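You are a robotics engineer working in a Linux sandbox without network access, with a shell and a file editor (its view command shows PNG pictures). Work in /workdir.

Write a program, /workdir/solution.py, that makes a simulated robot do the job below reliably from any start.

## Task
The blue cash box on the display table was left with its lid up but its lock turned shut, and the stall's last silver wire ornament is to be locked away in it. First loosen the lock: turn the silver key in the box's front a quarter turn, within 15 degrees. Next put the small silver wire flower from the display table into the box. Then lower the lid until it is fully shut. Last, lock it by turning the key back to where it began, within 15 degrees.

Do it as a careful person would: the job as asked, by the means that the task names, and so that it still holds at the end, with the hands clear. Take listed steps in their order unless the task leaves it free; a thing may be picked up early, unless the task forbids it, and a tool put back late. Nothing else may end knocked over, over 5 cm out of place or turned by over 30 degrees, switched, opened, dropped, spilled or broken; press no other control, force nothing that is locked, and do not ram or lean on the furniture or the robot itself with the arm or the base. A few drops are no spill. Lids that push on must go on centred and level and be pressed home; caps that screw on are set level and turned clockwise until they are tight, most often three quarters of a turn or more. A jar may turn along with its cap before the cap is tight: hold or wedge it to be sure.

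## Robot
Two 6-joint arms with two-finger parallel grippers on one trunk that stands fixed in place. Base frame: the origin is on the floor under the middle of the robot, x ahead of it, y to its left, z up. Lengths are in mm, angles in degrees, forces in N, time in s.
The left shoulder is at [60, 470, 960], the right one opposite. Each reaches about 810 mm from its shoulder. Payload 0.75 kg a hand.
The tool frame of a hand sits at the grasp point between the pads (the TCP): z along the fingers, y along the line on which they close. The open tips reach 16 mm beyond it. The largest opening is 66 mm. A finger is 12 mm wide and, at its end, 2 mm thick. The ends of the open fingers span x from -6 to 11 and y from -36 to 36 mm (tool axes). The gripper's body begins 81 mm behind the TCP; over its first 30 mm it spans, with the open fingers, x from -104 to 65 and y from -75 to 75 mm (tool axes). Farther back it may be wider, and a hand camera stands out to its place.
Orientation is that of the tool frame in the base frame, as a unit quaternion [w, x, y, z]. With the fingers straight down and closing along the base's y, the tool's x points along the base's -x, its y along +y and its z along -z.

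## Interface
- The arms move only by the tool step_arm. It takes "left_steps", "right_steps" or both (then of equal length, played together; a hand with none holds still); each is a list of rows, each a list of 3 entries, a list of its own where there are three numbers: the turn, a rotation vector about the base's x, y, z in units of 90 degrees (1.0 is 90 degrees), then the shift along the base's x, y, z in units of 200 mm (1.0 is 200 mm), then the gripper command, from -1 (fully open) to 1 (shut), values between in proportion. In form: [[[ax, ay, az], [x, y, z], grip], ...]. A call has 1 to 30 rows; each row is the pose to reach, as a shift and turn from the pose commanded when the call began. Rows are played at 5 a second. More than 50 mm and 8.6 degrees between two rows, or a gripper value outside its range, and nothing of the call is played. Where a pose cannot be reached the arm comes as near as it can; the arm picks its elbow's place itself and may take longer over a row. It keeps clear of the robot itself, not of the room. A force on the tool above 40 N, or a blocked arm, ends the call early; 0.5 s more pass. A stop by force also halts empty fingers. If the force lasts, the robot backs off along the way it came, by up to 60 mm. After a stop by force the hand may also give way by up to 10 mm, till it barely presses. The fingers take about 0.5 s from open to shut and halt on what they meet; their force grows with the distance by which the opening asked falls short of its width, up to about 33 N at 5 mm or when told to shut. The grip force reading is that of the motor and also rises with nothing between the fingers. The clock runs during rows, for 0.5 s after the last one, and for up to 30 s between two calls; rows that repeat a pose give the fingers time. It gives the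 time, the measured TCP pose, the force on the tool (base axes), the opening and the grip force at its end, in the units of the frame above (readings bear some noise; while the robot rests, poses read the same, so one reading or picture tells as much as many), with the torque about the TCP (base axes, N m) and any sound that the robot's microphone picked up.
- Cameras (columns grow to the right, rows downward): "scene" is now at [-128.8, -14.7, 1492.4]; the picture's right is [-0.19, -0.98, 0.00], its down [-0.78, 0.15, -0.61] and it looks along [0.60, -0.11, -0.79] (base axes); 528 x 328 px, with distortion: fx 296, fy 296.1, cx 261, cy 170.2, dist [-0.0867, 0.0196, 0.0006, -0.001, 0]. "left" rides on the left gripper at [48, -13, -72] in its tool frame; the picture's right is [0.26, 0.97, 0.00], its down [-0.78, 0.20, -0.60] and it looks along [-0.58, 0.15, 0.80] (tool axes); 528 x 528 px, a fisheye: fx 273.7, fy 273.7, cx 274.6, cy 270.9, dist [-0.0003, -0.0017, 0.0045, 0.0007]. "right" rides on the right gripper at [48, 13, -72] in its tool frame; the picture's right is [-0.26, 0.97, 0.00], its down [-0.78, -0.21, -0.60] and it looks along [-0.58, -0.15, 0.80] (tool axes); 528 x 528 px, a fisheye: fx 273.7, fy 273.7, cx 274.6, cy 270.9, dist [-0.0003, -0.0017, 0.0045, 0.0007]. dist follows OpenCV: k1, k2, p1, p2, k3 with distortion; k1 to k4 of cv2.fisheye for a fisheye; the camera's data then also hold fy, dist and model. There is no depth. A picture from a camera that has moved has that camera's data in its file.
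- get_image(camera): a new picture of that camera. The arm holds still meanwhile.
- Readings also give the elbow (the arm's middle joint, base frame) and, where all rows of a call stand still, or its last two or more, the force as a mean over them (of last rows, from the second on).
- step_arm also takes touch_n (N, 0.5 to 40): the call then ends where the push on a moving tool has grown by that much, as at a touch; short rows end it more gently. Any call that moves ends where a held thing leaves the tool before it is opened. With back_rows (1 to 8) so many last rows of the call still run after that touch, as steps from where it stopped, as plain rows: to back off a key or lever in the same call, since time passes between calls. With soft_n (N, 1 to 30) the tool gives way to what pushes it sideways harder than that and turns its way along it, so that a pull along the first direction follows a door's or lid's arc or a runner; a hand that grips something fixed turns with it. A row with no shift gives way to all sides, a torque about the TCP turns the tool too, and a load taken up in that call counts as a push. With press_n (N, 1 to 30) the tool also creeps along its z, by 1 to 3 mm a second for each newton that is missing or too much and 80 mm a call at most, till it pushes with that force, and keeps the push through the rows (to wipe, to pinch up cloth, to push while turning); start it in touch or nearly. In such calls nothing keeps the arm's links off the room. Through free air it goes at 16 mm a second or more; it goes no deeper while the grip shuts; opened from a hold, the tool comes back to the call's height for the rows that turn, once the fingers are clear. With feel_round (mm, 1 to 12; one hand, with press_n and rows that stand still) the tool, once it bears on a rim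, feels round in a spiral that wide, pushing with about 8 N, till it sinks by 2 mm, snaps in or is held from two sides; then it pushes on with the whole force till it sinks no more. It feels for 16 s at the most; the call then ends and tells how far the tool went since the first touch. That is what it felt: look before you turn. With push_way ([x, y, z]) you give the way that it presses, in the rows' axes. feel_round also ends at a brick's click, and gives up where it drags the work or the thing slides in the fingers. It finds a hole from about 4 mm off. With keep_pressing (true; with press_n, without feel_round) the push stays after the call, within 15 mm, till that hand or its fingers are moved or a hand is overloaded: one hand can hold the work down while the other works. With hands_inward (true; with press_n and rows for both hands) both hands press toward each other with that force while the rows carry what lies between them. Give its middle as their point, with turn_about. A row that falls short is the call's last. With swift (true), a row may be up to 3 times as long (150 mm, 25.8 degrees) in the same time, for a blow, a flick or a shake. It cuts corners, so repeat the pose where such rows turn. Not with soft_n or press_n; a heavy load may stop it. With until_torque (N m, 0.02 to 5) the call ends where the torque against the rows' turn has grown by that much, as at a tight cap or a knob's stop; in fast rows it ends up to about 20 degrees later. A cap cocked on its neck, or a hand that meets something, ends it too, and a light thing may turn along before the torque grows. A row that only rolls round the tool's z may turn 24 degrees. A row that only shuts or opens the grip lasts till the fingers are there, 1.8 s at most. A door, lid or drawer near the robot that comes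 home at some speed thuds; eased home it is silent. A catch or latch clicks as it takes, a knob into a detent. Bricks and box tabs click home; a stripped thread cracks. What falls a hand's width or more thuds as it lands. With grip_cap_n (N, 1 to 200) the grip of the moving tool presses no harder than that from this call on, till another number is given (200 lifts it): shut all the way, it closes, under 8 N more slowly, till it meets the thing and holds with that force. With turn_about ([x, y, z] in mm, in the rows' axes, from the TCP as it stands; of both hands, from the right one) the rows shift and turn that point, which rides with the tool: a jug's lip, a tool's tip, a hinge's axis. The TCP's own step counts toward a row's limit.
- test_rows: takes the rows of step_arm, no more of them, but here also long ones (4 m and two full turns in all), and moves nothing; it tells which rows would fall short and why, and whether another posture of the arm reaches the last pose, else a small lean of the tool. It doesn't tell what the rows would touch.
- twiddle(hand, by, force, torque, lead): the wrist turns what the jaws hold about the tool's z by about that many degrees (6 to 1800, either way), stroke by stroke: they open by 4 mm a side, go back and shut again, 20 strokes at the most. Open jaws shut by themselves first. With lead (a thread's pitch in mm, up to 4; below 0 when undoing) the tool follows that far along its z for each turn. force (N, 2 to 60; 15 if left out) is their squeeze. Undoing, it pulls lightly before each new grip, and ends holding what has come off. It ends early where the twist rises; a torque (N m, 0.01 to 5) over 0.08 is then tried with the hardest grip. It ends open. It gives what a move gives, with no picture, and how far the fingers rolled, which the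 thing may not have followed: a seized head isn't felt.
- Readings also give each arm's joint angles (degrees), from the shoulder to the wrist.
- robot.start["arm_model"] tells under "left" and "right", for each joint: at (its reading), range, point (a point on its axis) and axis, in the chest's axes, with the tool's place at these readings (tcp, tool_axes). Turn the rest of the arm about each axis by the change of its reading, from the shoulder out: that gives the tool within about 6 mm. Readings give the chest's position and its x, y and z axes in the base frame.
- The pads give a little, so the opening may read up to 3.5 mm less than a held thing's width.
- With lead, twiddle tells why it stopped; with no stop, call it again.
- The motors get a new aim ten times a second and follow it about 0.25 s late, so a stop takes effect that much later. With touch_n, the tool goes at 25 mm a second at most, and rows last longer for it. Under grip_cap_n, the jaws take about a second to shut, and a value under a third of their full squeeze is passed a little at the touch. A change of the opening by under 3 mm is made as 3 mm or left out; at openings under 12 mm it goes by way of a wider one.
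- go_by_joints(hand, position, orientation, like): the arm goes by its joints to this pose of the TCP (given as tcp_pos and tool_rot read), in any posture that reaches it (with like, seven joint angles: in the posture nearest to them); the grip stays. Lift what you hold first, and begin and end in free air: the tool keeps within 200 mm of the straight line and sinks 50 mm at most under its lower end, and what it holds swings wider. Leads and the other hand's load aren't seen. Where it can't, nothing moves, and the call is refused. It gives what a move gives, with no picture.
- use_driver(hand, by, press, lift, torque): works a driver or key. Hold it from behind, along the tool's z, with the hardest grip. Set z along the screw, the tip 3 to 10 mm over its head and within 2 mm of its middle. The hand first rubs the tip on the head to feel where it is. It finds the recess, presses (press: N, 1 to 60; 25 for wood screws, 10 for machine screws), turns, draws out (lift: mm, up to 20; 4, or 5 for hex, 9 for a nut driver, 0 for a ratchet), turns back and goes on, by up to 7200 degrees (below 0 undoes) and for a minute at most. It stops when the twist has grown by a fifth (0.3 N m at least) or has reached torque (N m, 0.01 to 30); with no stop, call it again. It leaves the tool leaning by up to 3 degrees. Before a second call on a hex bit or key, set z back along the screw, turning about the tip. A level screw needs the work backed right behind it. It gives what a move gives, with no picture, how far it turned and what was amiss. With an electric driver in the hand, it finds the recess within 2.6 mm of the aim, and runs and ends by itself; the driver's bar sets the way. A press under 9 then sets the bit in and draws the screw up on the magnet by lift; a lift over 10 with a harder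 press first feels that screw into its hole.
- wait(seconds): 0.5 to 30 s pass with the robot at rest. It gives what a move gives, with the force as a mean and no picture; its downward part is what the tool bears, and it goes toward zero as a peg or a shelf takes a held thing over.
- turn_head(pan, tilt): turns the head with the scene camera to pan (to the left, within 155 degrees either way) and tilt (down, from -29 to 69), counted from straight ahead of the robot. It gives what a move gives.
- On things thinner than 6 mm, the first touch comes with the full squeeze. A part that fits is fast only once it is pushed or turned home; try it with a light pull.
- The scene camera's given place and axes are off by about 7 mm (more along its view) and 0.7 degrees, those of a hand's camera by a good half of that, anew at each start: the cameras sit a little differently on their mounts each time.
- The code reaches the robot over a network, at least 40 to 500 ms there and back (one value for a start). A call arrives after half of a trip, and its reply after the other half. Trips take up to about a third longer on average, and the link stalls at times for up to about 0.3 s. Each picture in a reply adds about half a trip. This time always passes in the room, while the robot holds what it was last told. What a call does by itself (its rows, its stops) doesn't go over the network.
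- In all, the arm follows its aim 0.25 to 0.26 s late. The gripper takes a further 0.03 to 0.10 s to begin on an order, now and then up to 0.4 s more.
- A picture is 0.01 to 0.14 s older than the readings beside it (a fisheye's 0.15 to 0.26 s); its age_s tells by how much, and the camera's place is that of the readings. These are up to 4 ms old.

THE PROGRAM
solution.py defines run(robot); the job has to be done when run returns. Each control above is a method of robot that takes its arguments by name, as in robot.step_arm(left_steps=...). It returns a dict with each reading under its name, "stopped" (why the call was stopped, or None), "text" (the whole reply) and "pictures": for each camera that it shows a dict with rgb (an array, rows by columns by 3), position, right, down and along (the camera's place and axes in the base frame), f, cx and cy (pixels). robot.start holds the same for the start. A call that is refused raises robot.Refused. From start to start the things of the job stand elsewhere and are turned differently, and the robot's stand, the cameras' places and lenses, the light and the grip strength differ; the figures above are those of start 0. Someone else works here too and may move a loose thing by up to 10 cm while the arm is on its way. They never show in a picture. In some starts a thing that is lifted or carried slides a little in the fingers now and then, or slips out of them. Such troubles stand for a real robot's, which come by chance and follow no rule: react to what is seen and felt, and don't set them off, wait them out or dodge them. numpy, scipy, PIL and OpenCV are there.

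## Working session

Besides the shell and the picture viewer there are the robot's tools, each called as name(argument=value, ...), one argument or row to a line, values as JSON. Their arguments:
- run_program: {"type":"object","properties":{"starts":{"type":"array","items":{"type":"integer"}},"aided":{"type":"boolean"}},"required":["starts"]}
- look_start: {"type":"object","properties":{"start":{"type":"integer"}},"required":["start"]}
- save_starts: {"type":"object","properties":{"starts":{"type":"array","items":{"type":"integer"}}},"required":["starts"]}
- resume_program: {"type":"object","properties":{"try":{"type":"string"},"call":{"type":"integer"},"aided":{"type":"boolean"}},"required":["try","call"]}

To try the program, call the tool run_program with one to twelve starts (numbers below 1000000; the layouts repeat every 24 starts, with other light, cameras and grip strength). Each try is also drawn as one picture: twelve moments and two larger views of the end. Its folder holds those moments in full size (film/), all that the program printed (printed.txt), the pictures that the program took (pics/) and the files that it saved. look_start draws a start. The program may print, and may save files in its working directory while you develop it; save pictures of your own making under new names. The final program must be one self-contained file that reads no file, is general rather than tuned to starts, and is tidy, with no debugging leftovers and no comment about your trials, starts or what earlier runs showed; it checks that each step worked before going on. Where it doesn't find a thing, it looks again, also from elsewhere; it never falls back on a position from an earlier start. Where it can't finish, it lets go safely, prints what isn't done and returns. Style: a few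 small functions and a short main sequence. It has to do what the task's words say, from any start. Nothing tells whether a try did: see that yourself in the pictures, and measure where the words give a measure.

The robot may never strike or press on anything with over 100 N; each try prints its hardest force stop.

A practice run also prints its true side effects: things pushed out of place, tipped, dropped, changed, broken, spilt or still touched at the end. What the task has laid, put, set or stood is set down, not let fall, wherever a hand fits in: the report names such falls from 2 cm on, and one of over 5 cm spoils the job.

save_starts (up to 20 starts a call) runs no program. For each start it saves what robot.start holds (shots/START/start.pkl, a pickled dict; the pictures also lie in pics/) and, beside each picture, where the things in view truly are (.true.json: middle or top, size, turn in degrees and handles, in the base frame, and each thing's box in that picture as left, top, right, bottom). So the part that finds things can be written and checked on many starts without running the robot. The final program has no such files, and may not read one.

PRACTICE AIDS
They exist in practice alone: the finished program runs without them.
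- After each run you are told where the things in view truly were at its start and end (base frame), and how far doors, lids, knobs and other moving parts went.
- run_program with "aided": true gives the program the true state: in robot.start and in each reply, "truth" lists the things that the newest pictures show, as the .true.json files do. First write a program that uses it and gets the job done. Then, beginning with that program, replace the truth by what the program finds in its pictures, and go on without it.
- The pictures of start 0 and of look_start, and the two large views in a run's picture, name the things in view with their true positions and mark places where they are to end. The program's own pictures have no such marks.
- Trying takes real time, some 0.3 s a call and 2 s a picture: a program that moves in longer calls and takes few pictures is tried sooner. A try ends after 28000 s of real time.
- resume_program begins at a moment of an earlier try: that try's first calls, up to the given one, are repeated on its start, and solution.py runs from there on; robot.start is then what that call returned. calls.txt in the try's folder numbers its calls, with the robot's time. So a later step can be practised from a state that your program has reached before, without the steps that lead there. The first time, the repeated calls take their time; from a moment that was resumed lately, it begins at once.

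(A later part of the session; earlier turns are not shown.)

```bash
cd /workdir && cat mk.sh && wc -l dev/*.py && cat dev/a_geom.py dev/b_pic.py
```

```text
# mk.sh [final]: builds solution.py
if [ "$1" = final ]; then cat dev/a_geom.py dev/b_pic.py dev/c_find.py dev/d_arm.py dev/e_plan.py dev/f_main.py > solution.py
else cat dev/a_geom.py dev/b_pic.py dev/c_find.py dev/d_arm.py dev/e_plan.py dev/f_main.py dev/dbg.py $1 > solution.py; fi
  142 dev/a_geom.py
  283 dev/b_pic.py
   87 dev/c_find.py
  266 dev/d_arm.py
  186 dev/d_arm_old.py
   77 dev/dbg.py
    8 dev/e0.py
   30 dev/e1.py
   11 dev/e2.py
   19 dev/e3.py
    7 dev/e4.py
   28 dev/e5.py
   10 dev/e6.py
   15 dev/e7.py
  195 dev/e_plan.py
  219 dev/f_main.py
   44 dev/lib0.py
   18 dev/tl.py
   52 dev/vis0.py
 1697 total
"""Unlock the cash box, put the wire flower in, lower the lid and lock the box again.

The arms' readings are several degrees off, so every approach is steered by the hand's camera: the camera is
placed on the hand by the outline of the fingers, and the hand is placed in the room by the outline of the box.
Poses are 4 x 4 matrices; lengths are in mm and angles in degrees.
"""
from contextlib import suppress

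import cv2
import numpy as np
from scipy import ndimage
from scipy.optimize import differential_evolution, least_squares
from scipy.spatial.transform import Rotation

X, Y, Z = np.eye(3)
TABLE_Z = 740.0
OPENING, LET_GO = 66.0, 18.0  # the gripper's widest opening, and the one that frees the pinched flower
PLAY = np.array([0.17, 1.2, 0.45, 0.2, 0.2, 0.2])  # how far each joint trails its command

# The box's frame: origin under its middle, x from the key to the hinge, y to the left, z up.
BOX_LOW, BOX_HIGH = np.array([-85.0, -125.0, 0.0]), np.array([85.0, 125.0, 52.8])
WALL, FLOOR = 2.0, 3.0
HINGE = np.array([85.0, 0.0, 54.0])
LID_LOW, LID_HIGH = np.array([-170.0, -125.0, -1.2]), np.array([0.0, 125.0, 30.0])  # from the hinge, when shut
LIP_LOW, LIP_HIGH = np.array([-184.0, -35.0, 3.5]), np.array([-170.0, 35.0, 7.5])
LID_OPEN = 105.0
LIP_HOLD = 27.0  # how far from its middle a finger bears the lip, so as to miss the key
SEAM = np.array([-85.0, 0.0, 53.5])
KEY = np.array([-85.0, 0.0, 30.0])  # where the key's axis meets the box's front
PLATE_RADIUS, PLATE_HEIGHT = 10.5, 3.3

# The flower's frame: origin under its foot, x along its flat head. A petal is a loop from the bead, given by its
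# tip, its width and its bulge. The flower rests on its foot or on either side.
FLOWER_MIDDLE, FOOT_RADIUS = np.array([0.0, 0.0, 24.0]), 20.4
BEAD = np.array([2.0, 0.2, 29.6])
PETALS = np.array([[[0.1, 1.8, -25.6], [10.4, 0.3, -5.6], [-1.5, -5.8, -0.5]],
                   [[24.1, 0.7, -9.7], [1.9, -4.8, 6.9], [0.0, -4.8, -16.1]],
                   [[12.5, -3.4, 9.4], [-0.1, -0.1, 9.1], [-1.9, 10.5, 13.3]],
                   [[-20.4, 2.9, 9.9], [-6.3, -0.6, -5.1], [1.1, -21.4, -18.1]],
                   [[-25.5, -1.9, -14.8], [-0.9, -4.4, -5.1], [3.7, 11.0, -3.4]]])
FLOWER_TILTS = (0, 115, -115)
FLOWER_BLOCK = [[-24, -26, -12], [30, 26, 38]]  # the space that it takes in the tool frame when held

# A finger in the tool frame, y counted outward from half the opening: its outline as the hand's camera sees it,
# and further points that enclose the rest of it.
FINGER_OUTLINE = np.array([[15.4, 17.8, -20.0], [7.9, 2.3, 16.5], [7.9, 0.1, 16.5], [-1.7, 0.0, 16.3],
                           [-24.0, 6.25, -45.0]])
FINGER_HULL = np.array([[29.0, 3.0, -46.0], [29.0, 32.0, -46.0], [26.0, 32.0, -70.0], [-28.0, 6.0, -75.0]])
FINGER_SECTIONS = np.array([[-70, -28, 26, 32], [-46, -24, 29, 32], [-20, -15, 15.4, 18], [16.5, -1.7, 7.9, 2.3]])
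GRIPPER_BLOCKS = [[[-22, -75, -92], [22, 75, -70]], [[22, -33, -88], [65, 33, -62]],
                  [[-104, -21, -125], [-60, 21, -85]], [[-60, -35, -200], [40, 35, -92]]]
TIP = np.array([3.0, 0.0, 16.4])
POSTURE = np.array([50.0, 35.0, 80.0, -55.0, 50.0, -80.0])  # the joints of either arm over the table, roughly


class Failure(Exception):
    """A step could not be done."""


# ---------------------------------------------------------------- geometry

def unit(v):
    return v / np.linalg.norm(v, axis=-1, keepdims=True)


def pose(position=(0, 0, 0), axes=np.eye(3)):
    matrix = np.eye(4)
    matrix[:3, :3], matrix[:3, 3] = axes, position
    return matrix


def turn(vector):
    return Rotation.from_rotvec(vector, degrees=True).as_matrix()


def turn_between(a, b):
    """The rotation vector that takes pose a's axes to pose b's."""
    return Rotation.from_matrix(b[:3, :3] @ a[:3, :3].T).as_rotvec(degrees=True)


def distance(a, b):
    """How far two poses are apart, a degree counting as a millimetre."""
    return np.hypot(np.linalg.norm((a - b)[:3, 3]), np.linalg.norm(turn_between(a, b)))


def nudge(six):
    return pose(six[:3], turn(six[3:6]))


def turn_about(point, vector):
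    return pose(point) @ pose(axes=turn(vector)) @ pose(-np.asarray(point))


def inverse(matrix):
    return pose(-matrix[:3, :3].T @ matrix[:3, 3], matrix[:3, :3].T)


def apply(matrix, points):
    return np.asarray(points) @ matrix[:3, :3].T + matrix[:3, 3]


def in_steps(poses, stride):
    """The poses, with so many between them that no step is over stride mm or a fifth of that in degrees."""
    steps = [poses[0]]
    for a, b in zip(poses, poses[1:]):
        shift, rotation = (b - a)[:3, 3], turn_between(a, b)
        count = int(np.ceil(max(np.linalg.norm(shift), 5 * np.linalg.norm(rotation), 1e-6) / stride))
        steps += [pose(a[:3, 3] + shift * part, turn(rotation * part) @ a[:3, :3])
                  for part in np.arange(1, count + 1) / count]
    return steps


def tool_axes(along, camera_side):
    z = unit(np.asarray(along, float))
    x = unit(camera_side - z * (z @ camera_side))
    return np.column_stack([x, np.cross(z, x), z])


def heading(bearing, pitch=0.0):
    """The direction with this bearing that points down by pitch."""
    return turn(Z * bearing) @ turn(Y * pitch) @ X


def bearing_of(vector):
    return np.degrees(np.arctan2(vector[1], vector[0]))


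def on_level(origin, rays, height):
    """Where rays meet the level plane at this height."""
    return origin + rays * (height - origin[2]) / rays[..., 2:]


def line_samples(a, b, count):
    """Points along a line, without its ends, and its direction at each."""
    points = a + (b - a) * ((np.arange(count) + 0.5) / count)[:, None]
    return points, np.tile(unit(b - a), (count, 1))


def joined(pieces):
    return tuple(np.concatenate(column) for column in zip(*pieces))


# ---------------------------------------------------------------- pictures

class Picture:
    """A picture with its camera's lens; points and rays are in the camera's frame."""

    def __init__(self, data):
        self.rgb = data["rgb"].astype(np.float32)
        self.fisheye = data["model"] == "fisheye"
        self.focal, self.centre = np.array([data["f"], data["fy"]]), np.array([data["cx"], data["cy"]])
        self.dist = np.asarray(data["dist"], float)
        axes = Rotation.from_matrix(np.column_stack([data["right"], data["down"], data["along"]]))
        self.place = pose(data["position"], axes.as_matrix())
        self.smooth = cv2.GaussianBlur(self.rgb, (0, 0), 0.9)
        self.bright, self.sharp = self.smooth.max(axis=2), cv2.GaussianBlur(self.rgb.mean(axis=2), (0, 0), 0.6)
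        rows, columns = np.indices(self.bright.shape)
        self.free = np.ones(self.bright.shape, np.uint8)
        if self.fisheye:
            self.free[np.hypot(columns - self.centre[0], rows - self.centre[1]) > 290] = 0
        red, green, blue = np.moveaxis(self.smooth, 2, 0)
        tint = (blue - red) / (blue + red + 12)
        cloth = (np.abs(tint - 0.03) < 0.14) & (self.bright > np.percentile(self.bright, 60))
        self.tint = tint - np.median(tint[cloth])
        self.blue = np.clip((self.tint - 0.13) / 0.06, -1, 1)  # 1 on the box's paint, -1 off it
        self.blue[green > blue] = -1
        hue = np.log(self.smooth + 15)
        hue -= hue.mean(axis=2, keepdims=True)
        self.hue = hue - np.median(hue[cloth], axis=0)
        self.colour = np.linalg.norm(self.hue, axis=2)  # how unlike the grey cloth

    def project(self, points):
        x, y, z = np.moveaxis(points, -1, 0)
        k = self.dist
        if self.fisheye:
            radius = np.maximum(np.hypot(x, y), 1e-9)
            t = np.arctan2(radius, z)
            scale = t * (1 + np.polyval([k[3], k[2], k[1], k[0], 0], np.minimum(t, 1.5) ** 2)) / radius
            flat = [x * scale, y * scale]
        else:
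            x, y = x / z, y / z
            r2 = x * x + y * y
            scale = 1 + np.polyval([k[4], k[1], k[0], 0], r2)
            flat = [x * scale + 2 * k[2] * x * y + k[3] * (r2 + 2 * x * x),
                    y * scale + 2 * k[3] * x * y + k[2] * (r2 + 2 * y * y)]
        return np.stack(flat, axis=-1) * self.focal + self.centre

    def rays(self, pixels):
        flat = ((np.asarray(pixels, float) - self.centre) / self.focal).reshape(-1, 1, 2)
        undistort = cv2.fisheye.undistortPoints if self.fisheye else cv2.undistortPoints
        flat = undistort(flat, np.eye(3), self.dist).reshape(np.shape(pixels))
        return unit(np.concatenate([flat, np.ones(flat.shape[:-1] + (1,))], axis=-1))

    def edge_pixels(self, to_camera, points, directions):
        """Where points of edges lie in the picture, and the edges' normals there."""
        pixels = self.project(apply(to_camera, points))
        along = unit(self.project(apply(to_camera, points + 0.1 * directions)) - pixels + 1e-12)
        return pixels, np.stack([-along[..., 1], along[..., 0]], axis=-1)

    def is_free(self, pixels):
        return ndimage.map_coordinates(self.free, [pixels[..., 1], pixels[..., 0]], order=0) > 0

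    def hide(self, points, margin):
        """Marks the hull of these points as not to be looked at."""
        hull = cv2.convexHull(np.clip(self.project(points), -2000, 2000).astype(np.int32))
        cv2.fillConvexPoly(self.free, hull, 0)
        cv2.polylines(self.free, [hull], True, 0, 2 * margin)


def sample(image, pixels):
    return ndimage.map_coordinates(image, [pixels[..., 1], pixels[..., 0]], order=1, mode="nearest")


def sample_colours(image, pixels):
    return np.stack([sample(image[..., channel], pixels) for channel in range(3)], axis=-1)


def profiles(pixels, normals, offsets):
    return pixels[:, None] + normals[:, None] * offsets[:, None]


def strongest_step(image, pixels, normals, reach, least):
    """Seeks the steepest rise of the image along each normal; gives its pixel and whether there is one."""
    offsets = np.arange(-reach, reach + 0.1, 0.25)
    rise = (sample(image, profiles(pixels, normals, offsets + 1))
            - sample(image, profiles(pixels, normals, offsets - 1)))
    best = rise.argmax(axis=1)
    found = (rise.max(axis=1) > least) & (best > 0) & (best < len(offsets) - 1)
    return pixels + normals * offsets[best, None], found


def fit_edges(picture, to_camera, six, points, targets, normals, spread, tolerance):
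    """The six numbers, held to zero by spread, with which to_camera(six) lays the points on the found edges."""
    def misses(values):
        across = ((picture.project(apply(to_camera(values), points)) - targets) * normals).sum(axis=1)
        return np.concatenate([np.arctan(across / tolerance), 0.5 * values / spread])
    result = least_squares(misses, six, x_scale=spread, max_nfev=12)
    return result.x, np.abs(result.fun[:len(points)]) < np.pi / 4


# ---------------------------------------------------------------- finding the fingers

def finger_points(points, side, opening):
    return (points + Y * opening / 2) * [1, side, 1]


def find_mount(picture, given, opening):
    """The camera's true pose in the tool frame, from the open fingers' outline, and the share of it that fits."""
    pieces = []
    for side in (-1, 1):
        corners = finger_points(FINGER_OUTLINE, side, opening)
        for first, count in ((0, 12), (2, 6), (3, 24)):
            points, directions = line_samples(corners[first], corners[first + 1], count)
            pieces.append((points, directions * side))
    points, directions = joined(pieces)

    def to_camera(six):
        return inverse(pose(six[:3]) @ given @ pose(axes=turn(six[3:])))

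    shifts = np.mgrid[-12:12.1:1.2, -12:12.1:1.2, -12:12.1:1.2].reshape(3, -1).T
    pixels, normals = picture.edge_pixels(inverse(given), points - shifts[:, None], directions)
    light = np.log(picture.bright + 10)
    contrast = np.clip(sample(light, pixels + 3 * normals) - sample(light, pixels - 3 * normals), -0.6, 0.6)
    six = np.concatenate([shifts[contrast.mean(axis=1).argmax()], np.zeros(3)])
    for reach in (6, 4, 2.5):
        pixels, normals = picture.edge_pixels(to_camera(six), points, directions)
        targets, found = strongest_step(picture.bright, pixels, normals, reach, 12)
        six, good = fit_edges(picture, to_camera, six, points[found], targets[found], normals[found],
                              np.repeat([4.0, 0.25], 3), reach / 3)
    return inverse(to_camera(six)), good.sum() / len(points)


def hide_gripper(picture, mount, opening):
    to_camera = inverse(mount)
    for side in (-1, 1):
        outline, hull = finger_points(FINGER_OUTLINE, side, opening), finger_points(FINGER_HULL, side, opening)
        picture.hide(apply(to_camera, outline), 4)
        picture.hide(apply(to_camera, np.vstack([outline[[0, 4]], hull])), 6)
    picture.free[int(picture.centre[1]) + 165:] = 0


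# ---------------------------------------------------------------- finding the box

def lid_pose(angle):
    return pose(HINGE, turn(Y * angle))


def box_blocks(lid):
    """The box as blocks, each a pose in the box's frame and two corners; lid is its angle, or None to leave it out."""
    blocks = [(pose(), BOX_LOW, BOX_HIGH)]
    if lid is not None:
        blocks += [(lid_pose(lid), LID_LOW, LID_HIGH), (lid_pose(lid), LIP_LOW, LIP_HIGH)]
    return blocks


def hit_distance(blocks, origin, rays):
    """How far each ray goes before it meets a block; infinite where it meets none."""
    nearest = np.full(rays.shape[:-1], np.inf)
    for place, low, high in blocks:
        start, way = apply(inverse(place), origin), rays @ place[:3, :3] + 1e-12
        a, b = (low - start) / way, (high - start) / way
        enter, leave = np.minimum(a, b).max(axis=-1), np.maximum(a, b).min(axis=-1)
        nearest = np.where((enter < leave) & (enter > 0), np.minimum(nearest, enter), nearest)
    return nearest


def block_edges(blocks):
    pieces = []
    for place, low, high in blocks:
        for axis, way in enumerate(np.eye(3)):
            for corner in np.ndindex(2, 2):
                a = np.where(np.insert(corner, axis, 0), high, low)
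                length = (high - low)[axis]
                count = max(1, int(length / (3 if length < 100 else 6)))
                pieces.append(line_samples(apply(place, a), apply(place, a + way * length), count))
    return joined(pieces)


def box_outline(picture, to_camera, lid):
    """The points of the box's outline that can be seen, their pixels, and normals that point off the paint."""
    blocks, camera = box_blocks(lid), inverse(to_camera)
    points, directions = block_edges(blocks)
    pixels, normals = picture.edge_pixels(to_camera, points, directions)
    seen = picture.is_free(pixels) & (np.linalg.norm((points - HINGE)[:, ::2], axis=1) > 4)
    points, pixels, normals = points[seen], pixels[seen], normals[seen]
    if len(points):
        rays = picture.rays(profiles(pixels, normals, np.array([-0.7, 0.7]))) @ camera[:3, :3].T
        before, behind = np.isfinite(hit_distance(blocks, camera[:3, 3], rays)).T
        rim = before != behind
        points, pixels, normals = points[rim], pixels[rim], (normals * np.where(before, 1, -1)[:, None])[rim]
    return points, pixels, normals


def plate_outline(picture, to_camera):
    """The same for the round plate of the lock."""
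    angles = np.radians(np.arange(0, 360, 12))
    outward = np.column_stack([0 * angles, np.cos(angles), np.sin(angles)])
    towards_camera = inverse(to_camera)[:3, 3] - KEY
    far_side = outward @ towards_camera < 0
    points = KEY + outward * PLATE_RADIUS - X * PLATE_HEIGHT * far_side[:, None]
    pixels, normals = picture.edge_pixels(to_camera, points, np.cross(X, outward))
    normals *= np.sign(((pixels.mean(axis=0) - pixels) * normals).sum(axis=1))[:, None]
    seen = picture.is_free(pixels) & (-unit(towards_camera)[0] > 0.35)
    return points[seen], pixels[seen], normals[seen]


def paint_border(picture, pixels, normals, reach):
    """Seeks, as far as reach along each normal, where the box's paint ends."""
    depth = int(np.clip(reach / 2, 3, 12))
    offsets = np.arange(-reach - depth, reach + depth + 1.0)
    line = profiles(pixels, normals, offsets)
    total = np.cumsum(sample(picture.blue, line) * picture.is_free(line), axis=1)
    step = (2 * total[:, depth:-depth] - total[:, :-2 * depth] - total[:, 2 * depth:]) / (2 * depth)
    offsets = offsets[depth:-depth] + 0.5
    best = (step - 0.25 * np.abs(offsets) / reach).argmax(axis=1)
    return pixels + normals * offsets[best, None], step[np.arange(len(best)), best] > 0.6


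def colour_border(picture, pixels, normals, reach):
    """The same to a fraction of a pixel, by the steepest change between the colours on either side."""
    offsets = np.arange(-reach - 1, reach + 1.1, 0.25)
    line = profiles(pixels, normals, offsets)
    colours = sample_colours(picture.smooth, line)
    change = ((colours[:, 8:] - colours[:, :-8]) * unit(colours[:, -1:] - colours[:, :1] + 1e-6)).sum(axis=2)
    best = change.argmax(axis=1)
    tints = sample(picture.tint, line[:, [0, -1]])
    found = (tints[:, 0] - tints[:, 1] > 0.07) & (best > 0) & (best < change.shape[1] - 1)
    return pixels + normals * offsets[4 + best, None], found & picture.is_free(line).all(axis=1)


def lid_seam(picture, to_camera, reach):
    """Points of the dark seam under the shut lid's front, their normals, the darkest pixels and which are clear."""
    points, directions = line_samples(SEAM - 120 * Y, SEAM + 120 * Y, 60)
    pixels, normals = picture.edge_pixels(to_camera, points, directions)
    seen = picture.is_free(pixels) & (np.abs(points[:, 1]) > LIP_HIGH[1] + 10)
    points, pixels, normals = points[seen], pixels[seen], normals[seen]
    offsets = np.arange(-reach, reach + 0.1, 0.25)
    left, middle, right = (sample(picture.bright, profiles(pixels, normals, offsets + way)) for way in (-4, 0, 4))
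    darkness = 1 - middle / (np.minimum(left, right) + 1)
    return points, normals, pixels + normals * offsets[darkness.argmax(axis=1), None], darkness.max(axis=1) > 0.12


def box_marks(picture, to_camera, lid, reach):
    """Points on the box, their normals in the picture, the pixels that seem to show them and which were found."""
    points, pixels, normals = box_outline(picture, to_camera, lid)
    border = paint_border if reach > 3 else colour_border
    marks = [(points, normals, *border(picture, pixels, normals, reach))]
    if picture.fisheye and reach <= 18:
        points, pixels, normals = plate_outline(picture, to_camera)
        marks.append((points, normals, *border(picture, pixels, normals, reach)))
        if lid == 0:
            marks[0] = tuple(column[marks[0][0][:, 2] < HINGE[2] + LID_HIGH[2] - 1] for column in marks[0])
            marks.append(lid_seam(picture, to_camera, reach))
    return joined(marks)


def fit_box(picture, to_camera, lid, spread, reaches):
    """Fits to_camera(six) to the box; gives six, how many points fit, and their share of those in view."""
    six = np.zeros(6)
    for reach in reaches:
        points, normals, targets, found = box_marks(picture, to_camera(six), lid, reach)
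        if len(points) < 12:
            return six, 0, 0.0
        six, good = fit_edges(picture, to_camera, six, points[found], targets[found], normals[found], spread,
                              max(reach / 3, 0.9))
    return six, int(good.sum()), good.sum() / len(points)


def find_box(picture, lid, bearings):
    """The box's pose on the table from the scene camera's picture, or None, and how well it fits."""
    _, _, stats, middles = cv2.connectedComponentsWithStats((picture.blue > 0).astype(np.uint8))
    paint = np.array([45.0, 0, 70]) if lid > 45 else np.array([0, 0, 50.0])  # about the middle of what shows
    best, most = None, 0
    for blob in 1 + np.argsort(-stats[1:, cv2.CC_STAT_AREA])[:3]:
        ray = picture.place[:3, :3] @ picture.rays(middles[blob])
        if ray[2] > -0.2:
            continue
        middle = on_level(picture.place[:3, 3], ray, TABLE_Z + paint[2])
        for bearing in bearings:
            guess = pose(middle, turn(Z * bearing)) @ pose(-paint)
            six, count, share = fit_box(picture, lambda s: inverse(picture.place) @ guess @ nudge(s), lid,
                                        np.array([60, 60, 0.05, 0.05, 0.05, 25]), (18, 12, 8, 5, 3, 2))
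            if count * share > most and share > 0.55:
                best, most = guess @ nudge(six * [1, 1, 0, 0, 0, 1]), count * share
    return best, most
```

```bash
cd /workdir && cat dev/c_find.py dev/d_arm.py
```

```text
# ---------------------------------------------------------------- finding the flower and what stands by it

def flower_wire():
    """Points along the flower's wire, in its own frame."""
    angle, part = np.linspace(0, np.pi, 60)[:, None], np.sqrt(np.linspace(0.01, 1, 150))
    out = np.sin(angle)
    petals = [BEAD + out * (tip + np.sin(2 * angle) * width + (1 - out) * bulge) for tip, width, bulge in PETALS]
    spiral = turn(Z * (777 - 767 * part)[:, None]) @ X * (1.7 + 18.7 * part)[:, None] + Z
    return 0.975 * np.vstack(petals + [spiral])


def flower_at_rest(spot, bearing, tilt):
    """The flower's pose with its middle over this spot of a level surface."""
    axes = turn(Z * bearing) @ turn(X * tilt)
    return pose(spot - axes @ FLOWER_MIDDLE * [1, 1, 0] + FOOT_RADIUS * abs(axes[2, 1]) * Z, axes)


def spot_under(rest):
    return np.append(apply(rest, FLOWER_MIDDLE)[:2], rest[2, 3] - FOOT_RADIUS * abs(rest[2, 1]))


def level_pixels(picture, to_camera, spot, reach):
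    """The pixels of a level millimetre grid round the spot; its columns go along x."""
    return picture.project(apply(to_camera, spot + np.mgrid[-reach:reach + 1, -reach:reach + 1, 0:1].T[0]))


def thin_lines(picture, pixels):
    """How much each pixel of a grid looks like wire, from 0 to 1."""
    light = np.clip(60 * np.log(sample(picture.sharp, pixels) / 8 + 1), 0, 255).astype(np.uint8)
    return np.clip((cv2.absdiff(light, cv2.medianBlur(light, 9)) - 2.0) / 8, 0, 1) * picture.is_free(pixels)


def match_flower(picture, to_camera, spot, reach, bearings, tilts):
    """The likeness, spot, bearing and tilt of the flower that fits the picture best within reach of the spot."""
    half, level, camera, wire = 44, spot + 12 * Z, inverse(to_camera)[:3, 3], flower_wire()
    pixels = level_pixels(picture, to_camera, level, reach + half)
    coloured = (sample(picture.colour, pixels) > 0.3) & picture.is_free(pixels)
    lines = thin_lines(picture, pixels) * ~ndimage.binary_dilation(coloured, iterations=2)
    lines = cv2.GaussianBlur(lines.astype(np.float32), (0, 0), 1.0)
    doubt = ndimage.uniform_filter(coloured.astype(np.float32), 51)[half:-half, half:-half]
    fits = []
    for tilt in tilts:
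        for bearing in bearings:
            shadow = on_level(camera, apply(flower_at_rest(spot, bearing, tilt), wire) - camera, level[2])
            columns, rows = np.clip(np.rint(shadow - level + half).astype(int), 0, 2 * half).T[:2]
            model = np.zeros((2 * half + 1, 2 * half + 1), np.float32)
            model[rows, columns] = 1
            scores = cv2.matchTemplate(lines, cv2.GaussianBlur(model, (0, 0), 1.3), cv2.TM_CCOEFF_NORMED)
            _, likeness, _, place = cv2.minMaxLoc(scores - 0.6 * doubt)
            fits.append((likeness, spot + np.append(np.subtract(place, reach), 0), bearing, tilt))
    return max(fits, key=lambda fit: fit[0])


def find_flower(picture, to_camera, spot, reach, rises=(0,)):
    """The flower's pose within about reach of the spot, or None; its size decides between these rises of the table."""
    tiles, eye = np.arange(-(reach // 60), reach // 60 + 1) * 60, inverse(to_camera)[:3, 3] - FLOWER_MIDDLE
    fits = [match_flower(picture, to_camera, spot + [x, y, 0], 30, range(0, 360, 15), FLOWER_TILTS)
            for x in tiles for y in tiles]
    fits = [match_flower(picture, to_camera, on_level(eye, rough - eye, rough[2] + rise), 4,
                         bearing + np.arange(-12, 13, 4), FLOWER_TILTS)
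            for _, rough, bearing, _ in sorted(fits, key=lambda fit: -fit[0])[:3] for rise in rises]
    likeness, *place = max(fits, key=lambda fit: fit[0])
    return flower_at_rest(*place) if likeness > 0.57 else None


def wire_inside(picture, to_camera, box_pose):
    """How many square millimetres of wire show through the box's opening, away from its lock and hinge."""
    pixels = level_pixels(picture, to_camera @ box_pose, BOX_HIGH * Z, 117)
    y, x = np.mgrid[-117:118, -117:118]
    inside = (np.abs(x + 3) < 74) & ((x > -60) | (np.abs(y) > 30))
    return (inside & (thin_lines(picture, pixels) > 0.9)).sum()


def find_clutter(views, spot, box):
    """The points of the space round the spot that show the same colour, not the box's, to all who see them."""
    points = np.mgrid[-220:221:7.0, -220:221:7.0, 7:170:7.0].reshape(3, -1).T + spot
    hues, witnesses, filled = np.zeros_like(points), np.zeros(len(points)), np.ones(len(points), bool)
    for picture, to_camera in views:
        pixels = picture.project(apply(to_camera, points))
        seen, camera = picture.is_free(pixels), inverse(to_camera @ box.pose)[:3, 3]
        filled &= ~seen | (sample(picture.colour, pixels) > 0.25)
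        filled &= np.isinf(hit_distance(box_blocks(box.lid), camera, apply(inverse(box.pose), points) - camera))
        hues += unit(sample_colours(picture.hue, pixels) + 1e-9) * seen[:, None]
        witnesses += seen
    return points[filled & (witnesses > 1) & (np.linalg.norm(hues, axis=1) > 0.9 * witnesses)]
# ---------------------------------------------------------------- the arms

class Kinematics:
    """An arm's joints as robot.start tells them."""
    MOVING = [0, 1, 3, 4, 5, 6]

    def __init__(self, start, name):
        model = start["arm_model"][name]
        chest = pose(start["chest position"], np.array(start["chest axes"]).T)
        self.zero = np.array(model["at"])[self.MOVING]
        self.low, self.high = np.array(model["range"])[self.MOVING].T
        self.points = apply(chest, np.array(model["point"])[self.MOVING])
        self.axes = unit(np.array(model["axis"])[self.MOVING] @ chest[:3, :3].T)
        self.tool = chest @ pose(model["tcp"], Rotation.from_matrix(np.array(model["tool_axes"]).T).as_matrix())

    def forward(self, joints):
        """The tool's pose, and each joint's point and axis."""
        carried, points, axes = np.eye(4), [], []
        for point, axis, rotation in zip(self.points, self.axes, turn(self.axes * (joints - self.zero)[:, None])):
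            points.append(apply(carried, point))
            axes.append(carried[:3, :3] @ axis)
            carried = carried @ pose(point - rotation @ point, rotation)
        return carried @ self.tool, np.array(points), np.array(axes)

    def solve(self, target, near):
        """The joints next to near that reach the pose, or None."""
        joints = np.array(near, float)
        for _ in range(25):
            tool, points, axes = self.forward(joints)
            miss = np.concatenate([target[:3, 3] - tool[:3, 3], 3 * turn_between(tool, target)])
            if np.linalg.norm(miss) < 0.1:
                return joints
            jacobian = np.hstack([np.radians(np.cross(axes, tool[:3, 3] - points)), 3 * axes]).T
            step = np.linalg.solve(jacobian.T @ jacobian + 0.02 * np.eye(6), jacobian.T @ miss)
            joints += step * min(1.0, 25 / np.abs(step).max())
        return None

    def room(self, joints):
        """How far the joints are from their limits, from a straight elbow and from a straight wrist."""
        if joints is None:
            return -np.inf
        return min((joints - self.low).min(), (self.high - joints).min(), (joints[2] - 32) / 2, (joints[4] - 10) / 2)


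class Box:
    """Where the cash box stands, how far its lid is open and how far its key is turned."""

    def __init__(self, robot):
        self.robot, self.pose, self.lid, self.key = robot, None, LID_OPEN, 0
        self.possible_lids = [LID_OPEN]
        self.front = np.inf  # the table reaches at least this near to the robot

    def locate(self, lids):
        """Looks for the box with the scene camera, trying these angles of its lid; tells whether it was seen."""
        picture = Picture(self.robot.get_image(camera="scene")["pictures"]["scene"])
        bearings = range(-60, 61, 20) if self.pose is None else bearing_of(self.pose[:3, 0]) + np.array([-20, 0, 20])
        found, _, lid = max(((*find_box(picture, lid, bearings), lid) for lid in lids), key=lambda fit: fit[1])
        if found is not None:
            self.pose, self.lid, self.front = found, lid, min(self.front, found[0, 3] - 45)
        return found is not None

    def search(self):
        for pan, tilt in ((0, 48), (20, 54), (-20, 54), (0, 35), (45, 48), (-45, 48)):
            self.robot.turn_head(pan=pan, tilt=tilt)
            if self.locate(self.possible_lids):
                return
        raise Failure("the box is nowhere to be seen")

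    def edges(self):
        """Points along the edges of the box, its lid and its key."""
        return apply(self.pose, np.vstack([block_edges(box_blocks(self.lid))[0], np.linspace(KEY, KEY - 40 * X, 14)]))


class Flower:
    """Where the flower last lay on the table, which hand is to try for it first, and whether it may be in the box."""

    def __init__(self, hands):
        self.pose, self.hands, self.handed_over, self.carried = None, hands, False, False


class Hand:
    """One arm. Its poses are true ones: the readings, corrected by what its camera last saw of the box."""

    def __init__(self, robot, name, box):
        self.robot, self.name, self.box = robot, name, box
        self.side = 1 if name == "left" else -1
        self.state = robot.start
        self.arm = Kinematics(robot.start, name)
        self.shift, self.lean = np.zeros(3), np.eye(3)
        self.grip = OPENING
        self.slack = np.zeros(6)
        self.mount, self.clicked, self.holding = None, False, False

    def read(self, what):
        return np.array(self.state[f"{self.name}_{what}"])

    @property
    def reading(self):
        return pose(self.read("tcp_pos"), Rotation.from_quat(np.roll(self.read("tool_rot"), -1)).as_matrix())

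    @property
    def tool(self):
        reading = self.reading
        return pose(reading[:3, 3] + self.shift, self.lean @ reading[:3, :3])

    @property
    def joints(self):
        return self.read("joint angles")[Kinematics.MOVING]

    @property
    def opening(self):
        return float(self.read("gripper_width"))

    def as_read(self, target):
        return pose(target[:3, 3] - self.shift, self.lean.T @ target[:3, :3])

    def joints_for(self, target):
        """The joints that reach the pose with the elbow up and the wrist bent down, or None."""
        joints = self.arm.solve(self.as_read(target), POSTURE)
        if joints is not None and joints[4] < 0:
            joints[3:] = joints[3:] * [1, -1, 1] + [180, 0, 180]
        return None if joints is None else (joints + 180) % 360 - 180

    def room_along(self, path):
        """The least room that the joints have on the way through these poses."""
        joints = self.joints_for(path[0])
        room = self.arm.room(joints)
        for step in path[1:]:
            if joints is None:
                break
            joints = self.arm.solve(self.as_read(step), joints)
            room = min(room, self.arm.room(joints))
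        return room

    def call(self, control, **arguments):
        try:
            reply = getattr(self.robot, control)(**arguments)
        except self.robot.Refused as refusal:
            raise Failure(f"the {self.name} arm refuses a move ({refusal})")
        self.state = {**self.state, **reply}
        self.clicked |= "click" in reply["text"]
        self.holding &= "held thing left" not in reply["text"]
        return reply["stopped"]

    def take_up_play(self, change):
        """A joint trails its command by its play, on the side that it last came from."""
        self.slack = np.clip(self.slack + 10 * change, -PLAY, PLAY)

    def aims(self, path):
        """The commands that take the tool along the path in spite of the play; the first is the present one."""
        joints, tool = self.joints, self.tool
        origin = self.arm.forward(joints)[0]
        aims = [self.arm.forward(joints + self.slack)[0]]
        for step in path:
            rotation = turn(self.lean.T @ turn_between(tool, step))
            reached = self.arm.solve(pose((origin + step - tool)[:3, 3], rotation @ origin[:3, :3]), joints)
            if reached is None:
                raise Failure(f"the {self.name} hand cannot reach where it should go")
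            self.take_up_play(reached - joints)
            joints = reached
            aims.append(self.arm.forward(joints + self.slack)[0])
        return aims

    def play(self, aims, **options):
        """Plays a row for each aim after the first; gives why the arm was stopped, if it was."""
        for first in range(0, len(aims) - 1, 30):
            rows = [[(turn_between(aims[first], aim) / 90).tolist(), ((aim - aims[first])[:3, 3] / 200).tolist(),
                     1 - 2 * self.grip / OPENING] for aim in aims[first + 1:first + 31]]
            stopped = self.call("step_arm", **{f"{self.name}_steps": rows}, **options)
            if stopped:
                return stopped
        return None

    def try_move(self, *targets, stride=30.0, **options):
        """Goes in straight lines through the poses; gives why the arm was stopped, if it was."""
        aims = self.aims(in_steps([self.tool, *targets], stride)[1:])
        return self.play(in_steps(aims, 42), **options)

    def move(self, *targets, stride=30.0):
        stopped = self.try_move(*targets, stride=stride)
        if stopped:
            raise Failure(f"the {self.name} hand was stopped ({stopped})")

    def follow(self, path, stride):
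        """Goes along the path, and on from the nearest pose where the joints' friction was taken for a push."""
        for _ in range(2):
            if not self.try_move(*path, stride=stride):
                return
            path = path[np.argmin([distance(self.tool, step) for step in path]):]
        self.move(*path, stride=stride)

    def settle(self, target, within=2.0):
        """Makes up for what the joints' friction has left of the way."""
        for _ in range(3):
            if distance(self.tool, target) < within:
                break
            self.move(target)

    def travel(self, target):
        """Goes through free air to the pose: by the joints where the tool has to turn far."""
        before, joints, aim = self.joints, self.joints_for(target), self.as_read(target)
        if self.arm.room(joints) < 0:
            raise Failure(f"the {self.name} hand cannot reach where it should go")
        if np.abs(joints - before).max() < 45:
            return self.move(target, stride=40)
        self.call("go_by_joints", hand=self.name, position=aim[:3, 3].tolist(), like=np.insert(joints, 2, 0).tolist(),
                  orientation=np.roll(Rotation.from_matrix(aim[:3, :3]).as_quat(), 1).tolist())
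        self.take_up_play(self.joints - before)

    def set_grip(self, opening, force=200):
        if opening != self.grip:
            self.grip, self.holding = opening, opening == 0
            for _ in range(3):
                if not self.play([pose()] * (3 if opening else 6), grip_cap_n=force):
                    break

    def calibrate(self, data):
        """Places the camera on the hand by a picture of the open fingers, if it shows them well."""
        picture = Picture(data)
        mount, share = find_mount(picture, inverse(self.reading) @ picture.place, self.opening)
        if share > 0.7:
            self.mount = mount

    def photograph(self):
        data = self.robot.get_image(camera=self.name)["pictures"][self.name]
        if self.mount is None:
            self.calibrate(data)
        if self.mount is None:
            raise Failure(f"the {self.name} hand's camera does not show the fingers")
        picture = Picture(data)
        hide_gripper(picture, self.mount, self.opening)
        return picture

    def to_camera(self):
        """From the room to this hand's camera."""
        return inverse(self.tool @ self.mount)

    def match_box(self, picture):
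        """The tool's pose with which the box lies right in the picture, or None."""
        tool = self.tool

        def fit(spread, reaches):
            return fit_box(picture, lambda six: inverse(tool @ nudge(six) @ self.mount) @ self.box.pose, self.box.lid,
                           np.repeat(spread, 3), reaches)

        near, far = fit((6.0, 2.0), (18, 10, 6, 3, 2)), fit((14.0, 5.0), (50, 30, 18, 10, 6, 3, 2))
        six, count, share = far if far[1] * far[2] > 1.1 * near[1] * near[2] else near
        tool = tool @ nudge(six)
        shift, lean = (tool - self.reading)[:3, 3], turn_between(self.reading, tool)
        likely = np.linalg.norm(shift) < 45 and np.linalg.norm(lean) < 12
        return tool if likely and share > 0.55 and count * share > 26 else None

    def look(self, insist=True):
        """Corrects the hand's pose by the box in a new picture; gives the picture.

        A large correction may mean that the box has been moved, which the scene camera decides.
        """
        picture = self.photograph()
        tool = self.match_box(picture)
        if (tool is None or distance(tool, self.tool) > 18) and self.box.locate([self.box.lid]):
            tool = self.match_box(picture)
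        if tool is not None:
            self.shift, self.lean = (tool - self.reading)[:3, 3], tool[:3, :3] @ self.reading[:3, :3].T
        elif insist:
            raise Failure(f"the {self.name} hand's camera does not find the box")
        return picture
```

```bash
cd /workdir && cat dev/e_plan.py
```

```text
# ---------------------------------------------------------------- choosing how to reach

def gripper_blocks(opening):
    """The low and the high corners of blocks that enclose the gripper, in the tool frame."""
    blocks = list(GRIPPER_BLOCKS)
    cuts = [16.5, 11, 5, -1, -7, -13, -20, -28, -37, -46, -70]
    for front, back in zip(cuts, cuts[1:]):
        low, high, thickness = (np.interp(back, FINGER_SECTIONS[:, 0], size) for size in FINGER_SECTIONS.T[1:])
        for y in (opening / 2, -opening / 2 - thickness):
            blocks.append([[low, y, back], [high, y + thickness, front]])
    return np.array(blocks, float).transpose(1, 0, 2)


def gaps(tool, blocks, points):
    """How far each of the points is from the gripper at this pose."""
    local = apply(inverse(tool), points)[:, None]
    return np.linalg.norm(np.maximum(np.maximum(blocks[0] - local, local - blocks[1]), 0), axis=2).min(axis=1)


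def clearance(tool, blocks, points):
    """How far the gripper is from the nearest of the points, or from the table."""
    bottom = tool[2, 3] + (blocks * tool[2, :3]).min(axis=0).sum(axis=1).min()
    return min(gaps(tool, blocks, points).min(), bottom - TABLE_Z)


def crowding(path, blocks, points):
    """A measure of how many of the points come how near to the gripper on its path."""
    nearest = np.min([gaps(step, blocks, points) for step in path], axis=0)
    return np.log1p((np.clip(1 - nearest / 15, 0, 1) ** 2).sum())


def raised(tool, height):
    return pose(height * Z) @ tool


def drawn_back(tool, way):
    return tool @ pose(-way * Z)


def camera_up(tip, bearing, pitch):
    """The tool's pose with the fingertips at this point, closing level, and its camera on top."""
    return pose(tip, tool_axes(heading(bearing, pitch), Z)) @ pose(-TIP)


def ease(hand, path, enough):
    """A merit for the room that the joints have on the path; it falls steeply where they have none."""
    room = max(hand.room_along(path), -20)
    return min(room, enough) + 20 * min(room - 1, 0)


def best_of(ways, merit, trouble):
    merits = [merit(*way) for way in ways]
    if max(merits) == -np.inf:
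        raise Failure(trouble)
    return ways[int(np.argmax(merits))]


def cheapest(cost, bounds, guess):
    low, high = np.transpose(bounds)
    return differential_evolution(lambda way: cost(*way), bounds, x0=np.clip(guess, low + 0.1, high - 0.1),
                                  popsize=8, maxiter=24, seed=0, polish=False).x


def key_grip(box, angle, yaw, pitch):
    """The pose that pinches the key's bow when it is turned by this angle."""
    along, face = heading(yaw, pitch), turn(-X * angle) @ Y
    return box.pose @ pose(KEY - 29 * X, tool_axes(along, np.cross(along, face))) @ pose(-11 * Z)


def plan_key(hands, box, goal):
    """The hand, and its yaw and pitch, that can turn the key to the goal with the most room."""
    def merit(hand, yaw, pitch):
        grip, rolls = key_grip(box, box.key, yaw, pitch), np.linspace(90 - goal, goal + (22 if goal else -22), 3)
        room = hand.room_along([drawn_back(grip, 80)] + [grip @ pose(axes=turn(Z * (box.key - to))) for to in rolls])
        return min(room, 9) - 0.2 * abs(yaw) - 0.3 * (pitch - 39) if room > 1 else -np.inf

    ways = [(hand, yaw, pitch) for hand in hands for yaw in range(-32, 33, 8) for pitch in (39, 45)]
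    return best_of(ways, merit, "the key is out of reach")


def view_of(hand, spot):
    """A pose from which the hand's camera looks down on this spot of the table, or None."""
    for bearing in -hand.side * np.array([10, 25, 40]):
        view = pose(spot - 110 * heading(bearing) + 200 * Z, tool_axes(heading(bearing, 55), Z))
        if hand.room_along([view]) > 2:
            return view
    return None


def hold_point(rest):
    """Where the flower is pinched: by its head where it stands, by the top of its foot where it lies."""
    return max(apply(rest, [[0, 0, 27], [0, 13, 0], [0, -13, 0]]), key=lambda point: point[2])


def across(rest, bearing):
    """By how much the flower's flat lies across the fingers."""
    return abs((bearing_of(rest[:3, 0]) - bearing + 90) % 180 - 90)


def flower_grip(rest, bearing, pitch):
    """The pose that takes the flower: high up where it swings flat between the fingers, else at its widest."""
    ahead, up = (6, 0) if across(rest, bearing) < 55 else (10, -6)
    return camera_up(hold_point(rest) + ahead * heading(bearing) + up * Z, bearing, pitch)


def flower_approach(grip):
    return [raised(drawn_back(grip, 90), 90), drawn_back(grip, 90), drawn_back(grip, 45), grip]


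def pick_merit(hand, rest, obstacles, bearing, pitch, opening):
    grip, askew = flower_grip(rest, bearing, pitch), across(rest, bearing)
    path = flower_approach(grip) + [raised(grip, 35), raised(grip, 70)]
    awkward = np.interp(askew, [25, 45, 60], [0, 1.5, 6]) + 0.1 * abs(pitch - 52) + 0.02 * (OPENING - opening)
    return ease(hand, path, 4) - 3 * crowding(path, gripper_blocks(opening), obstacles) - awkward


def plan_pick(hand, rest, obstacles):
    """The bearing, pitch and opening with which the hand can take the flower and keep clear of all else, or None."""
    ways = [(bearing, pitch, opening) for bearing in hand.side * np.arange(-40, 57, 6) for pitch in (42, 48, 56, 65)
            if hand.room_along(flower_approach(flower_grip(rest, bearing, pitch))) > 0.5
            for opening in {OPENING, min(OPENING, 38 + 0.6 * across(rest, bearing))}]
    return max(ways, key=lambda way: pick_merit(hand, rest, obstacles, *way), default=None)


def plan_release(hand, box, grip, rest):
    """The pose that lets go of the flower as near to the box's floor as the hand can get, and how far above it."""
    blocks, rim = gripper_blocks(LET_GO), apply(box.pose, block_edges(box_blocks(None))[0])
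    foot = np.append(hold_point(rest)[:2], spot_under(rest)[2])
    held_pitch, held_foot = np.degrees(np.arcsin(-grip[2, 2])), apply(inverse(grip), foot) * [1, 0, 1]

    def lowest(x, y, bearing, tilt):
        axes, sine = tool_axes(heading(hand.side * bearing, held_pitch - tilt), Z), np.sin(np.radians(tilt))
        spot = apply(box.pose, [x, hand.side * y, FLOOR + FOOT_RADIUS * abs(sine)])
        tool, gap = pose(spot + FLOWER_MIDDLE[2] * sine * heading(hand.side * bearing) - axes @ held_foot, axes), 1.0
        for step in (24, 12, 6, 3, 1.5):
            gap += step * (clearance(raised(tool, gap + step - 1.5), blocks, rim) < 1)
        return raised(tool, gap), gap

    def cost(x, y, bearing, tilt):
        tool, gap = lowest(x, y, bearing, tilt)
        to_wall = min(x - BOX_LOW[0], BOX_HIGH[1] - y, 42)
        return gap + 0.3 * abs(tilt) - 0.3 * to_wall - 1.5 * ease(hand, [tool, raised(tool, 65 - gap)], 7)

    bounds = [(-56, 0), (58, 96), (-42, 25), (-14, min(22, held_pitch - 30))]
    tool, gap = lowest(*cheapest(cost, bounds, [-55, 95, -30, held_pitch - 42]))
    return tool, gap if hand.room_along([tool, raised(tool, 65 - gap)]) > 0 else np.inf


def plan_aside(hand, taker, box, grip, rest, obstacles):
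    """The move of the held flower over the table after which the taker can get the best hold of it, or None."""
    start = spot_under(rest)
    blocks = np.concatenate([gripper_blocks(OPENING), np.array(FLOWER_BLOCK)[:, None]], axis=1)

    def shifted(x, y, twist):
        return pose([x, y, start[2]], turn(Z * twist)) @ pose(-start)

    def cost(x, y, twist, bearing):
        move = shifted(x, y, twist)
        path = [raised(step, 10) for step in in_steps([grip, move @ grip], 45)[1:]]
        carry = ease(hand, path, 3) - 3 * crowding(path, blocks, obstacles) - 0.01 * distance(grip, move @ grip)
        return -carry - pick_merit(taker, move @ rest, obstacles, taker.side * bearing, 48, OPENING)

    reach = [(min(start[0], box.front), start[0] + 60), (start[1] - 170, start[1] + 170)]
    move = shifted(*cheapest(cost, reach + [(-60, 60), (-36, 40)], [*start[:2], 0, 0])[:3])
    return move if hand.room_along([move @ grip]) > 0 and plan_pick(taker, move @ rest, obstacles) else None


def lid_grip(box, angle, inset, y, yaw, pitch):
    """The pose with the lid between the open fingers, by inset within its free edge."""
    lid, along = lid_pose(angle), heading(yaw, pitch)
    edge = apply(lid, [LID_LOW[0] + inset, y, LID_HIGH[2] / 2])
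    return box.pose @ pose(edge, tool_axes(along, np.cross(lid[:3, 2], along))) @ pose([0, -2, 14])


def lid_arc(box, first, last_yaw):
    """The poses that draw the lid over by its corner and lower it on one finger, which slides under its lip."""
    inset, y, yaw, pitch = first
    knots = np.array([[15, 0, LIP_HOLD, last_yaw, 30], [45, 0, LIP_HOLD, min(last_yaw, -15), 42],
                      [80, 7, y - 5, 0.8 * yaw, max(pitch, 45)], [LID_OPEN, inset, y, yaw, pitch]])
    return [lid_grip(box, angle, *(np.interp(angle, knots[:, 0], column) for column in knots.T[1:]))
            for angle in np.linspace(box.lid, 15, 13)]


def plan_lid(hand, box):
    """The way to hold the lid at first, and the hand's last yaw, with which the hand can lower it."""
    def merit(first, last_yaw):
        arc = lid_arc(box, first, last_yaw)
        room = hand.room_along([drawn_back(arc[0], 100)] + arc)
        return min(room, 7) + 0.12 * (first[2] + last_yaw) if room > -4 else -np.inf

    firsts = [(13, 95, -20, 55), (13, 102, -30, 48), (14, 108, -40, 40), (16, 110, -50, 32), (20, 112, -45, 25),
              (20, 112, -60, 25), (24, 114, -55, 10), (20, 116, -70, 15)]
    return best_of([(first, yaw) for first in firsts for yaw in (-5, -18, -28, -36)], merit, "the lid is out of reach")
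```

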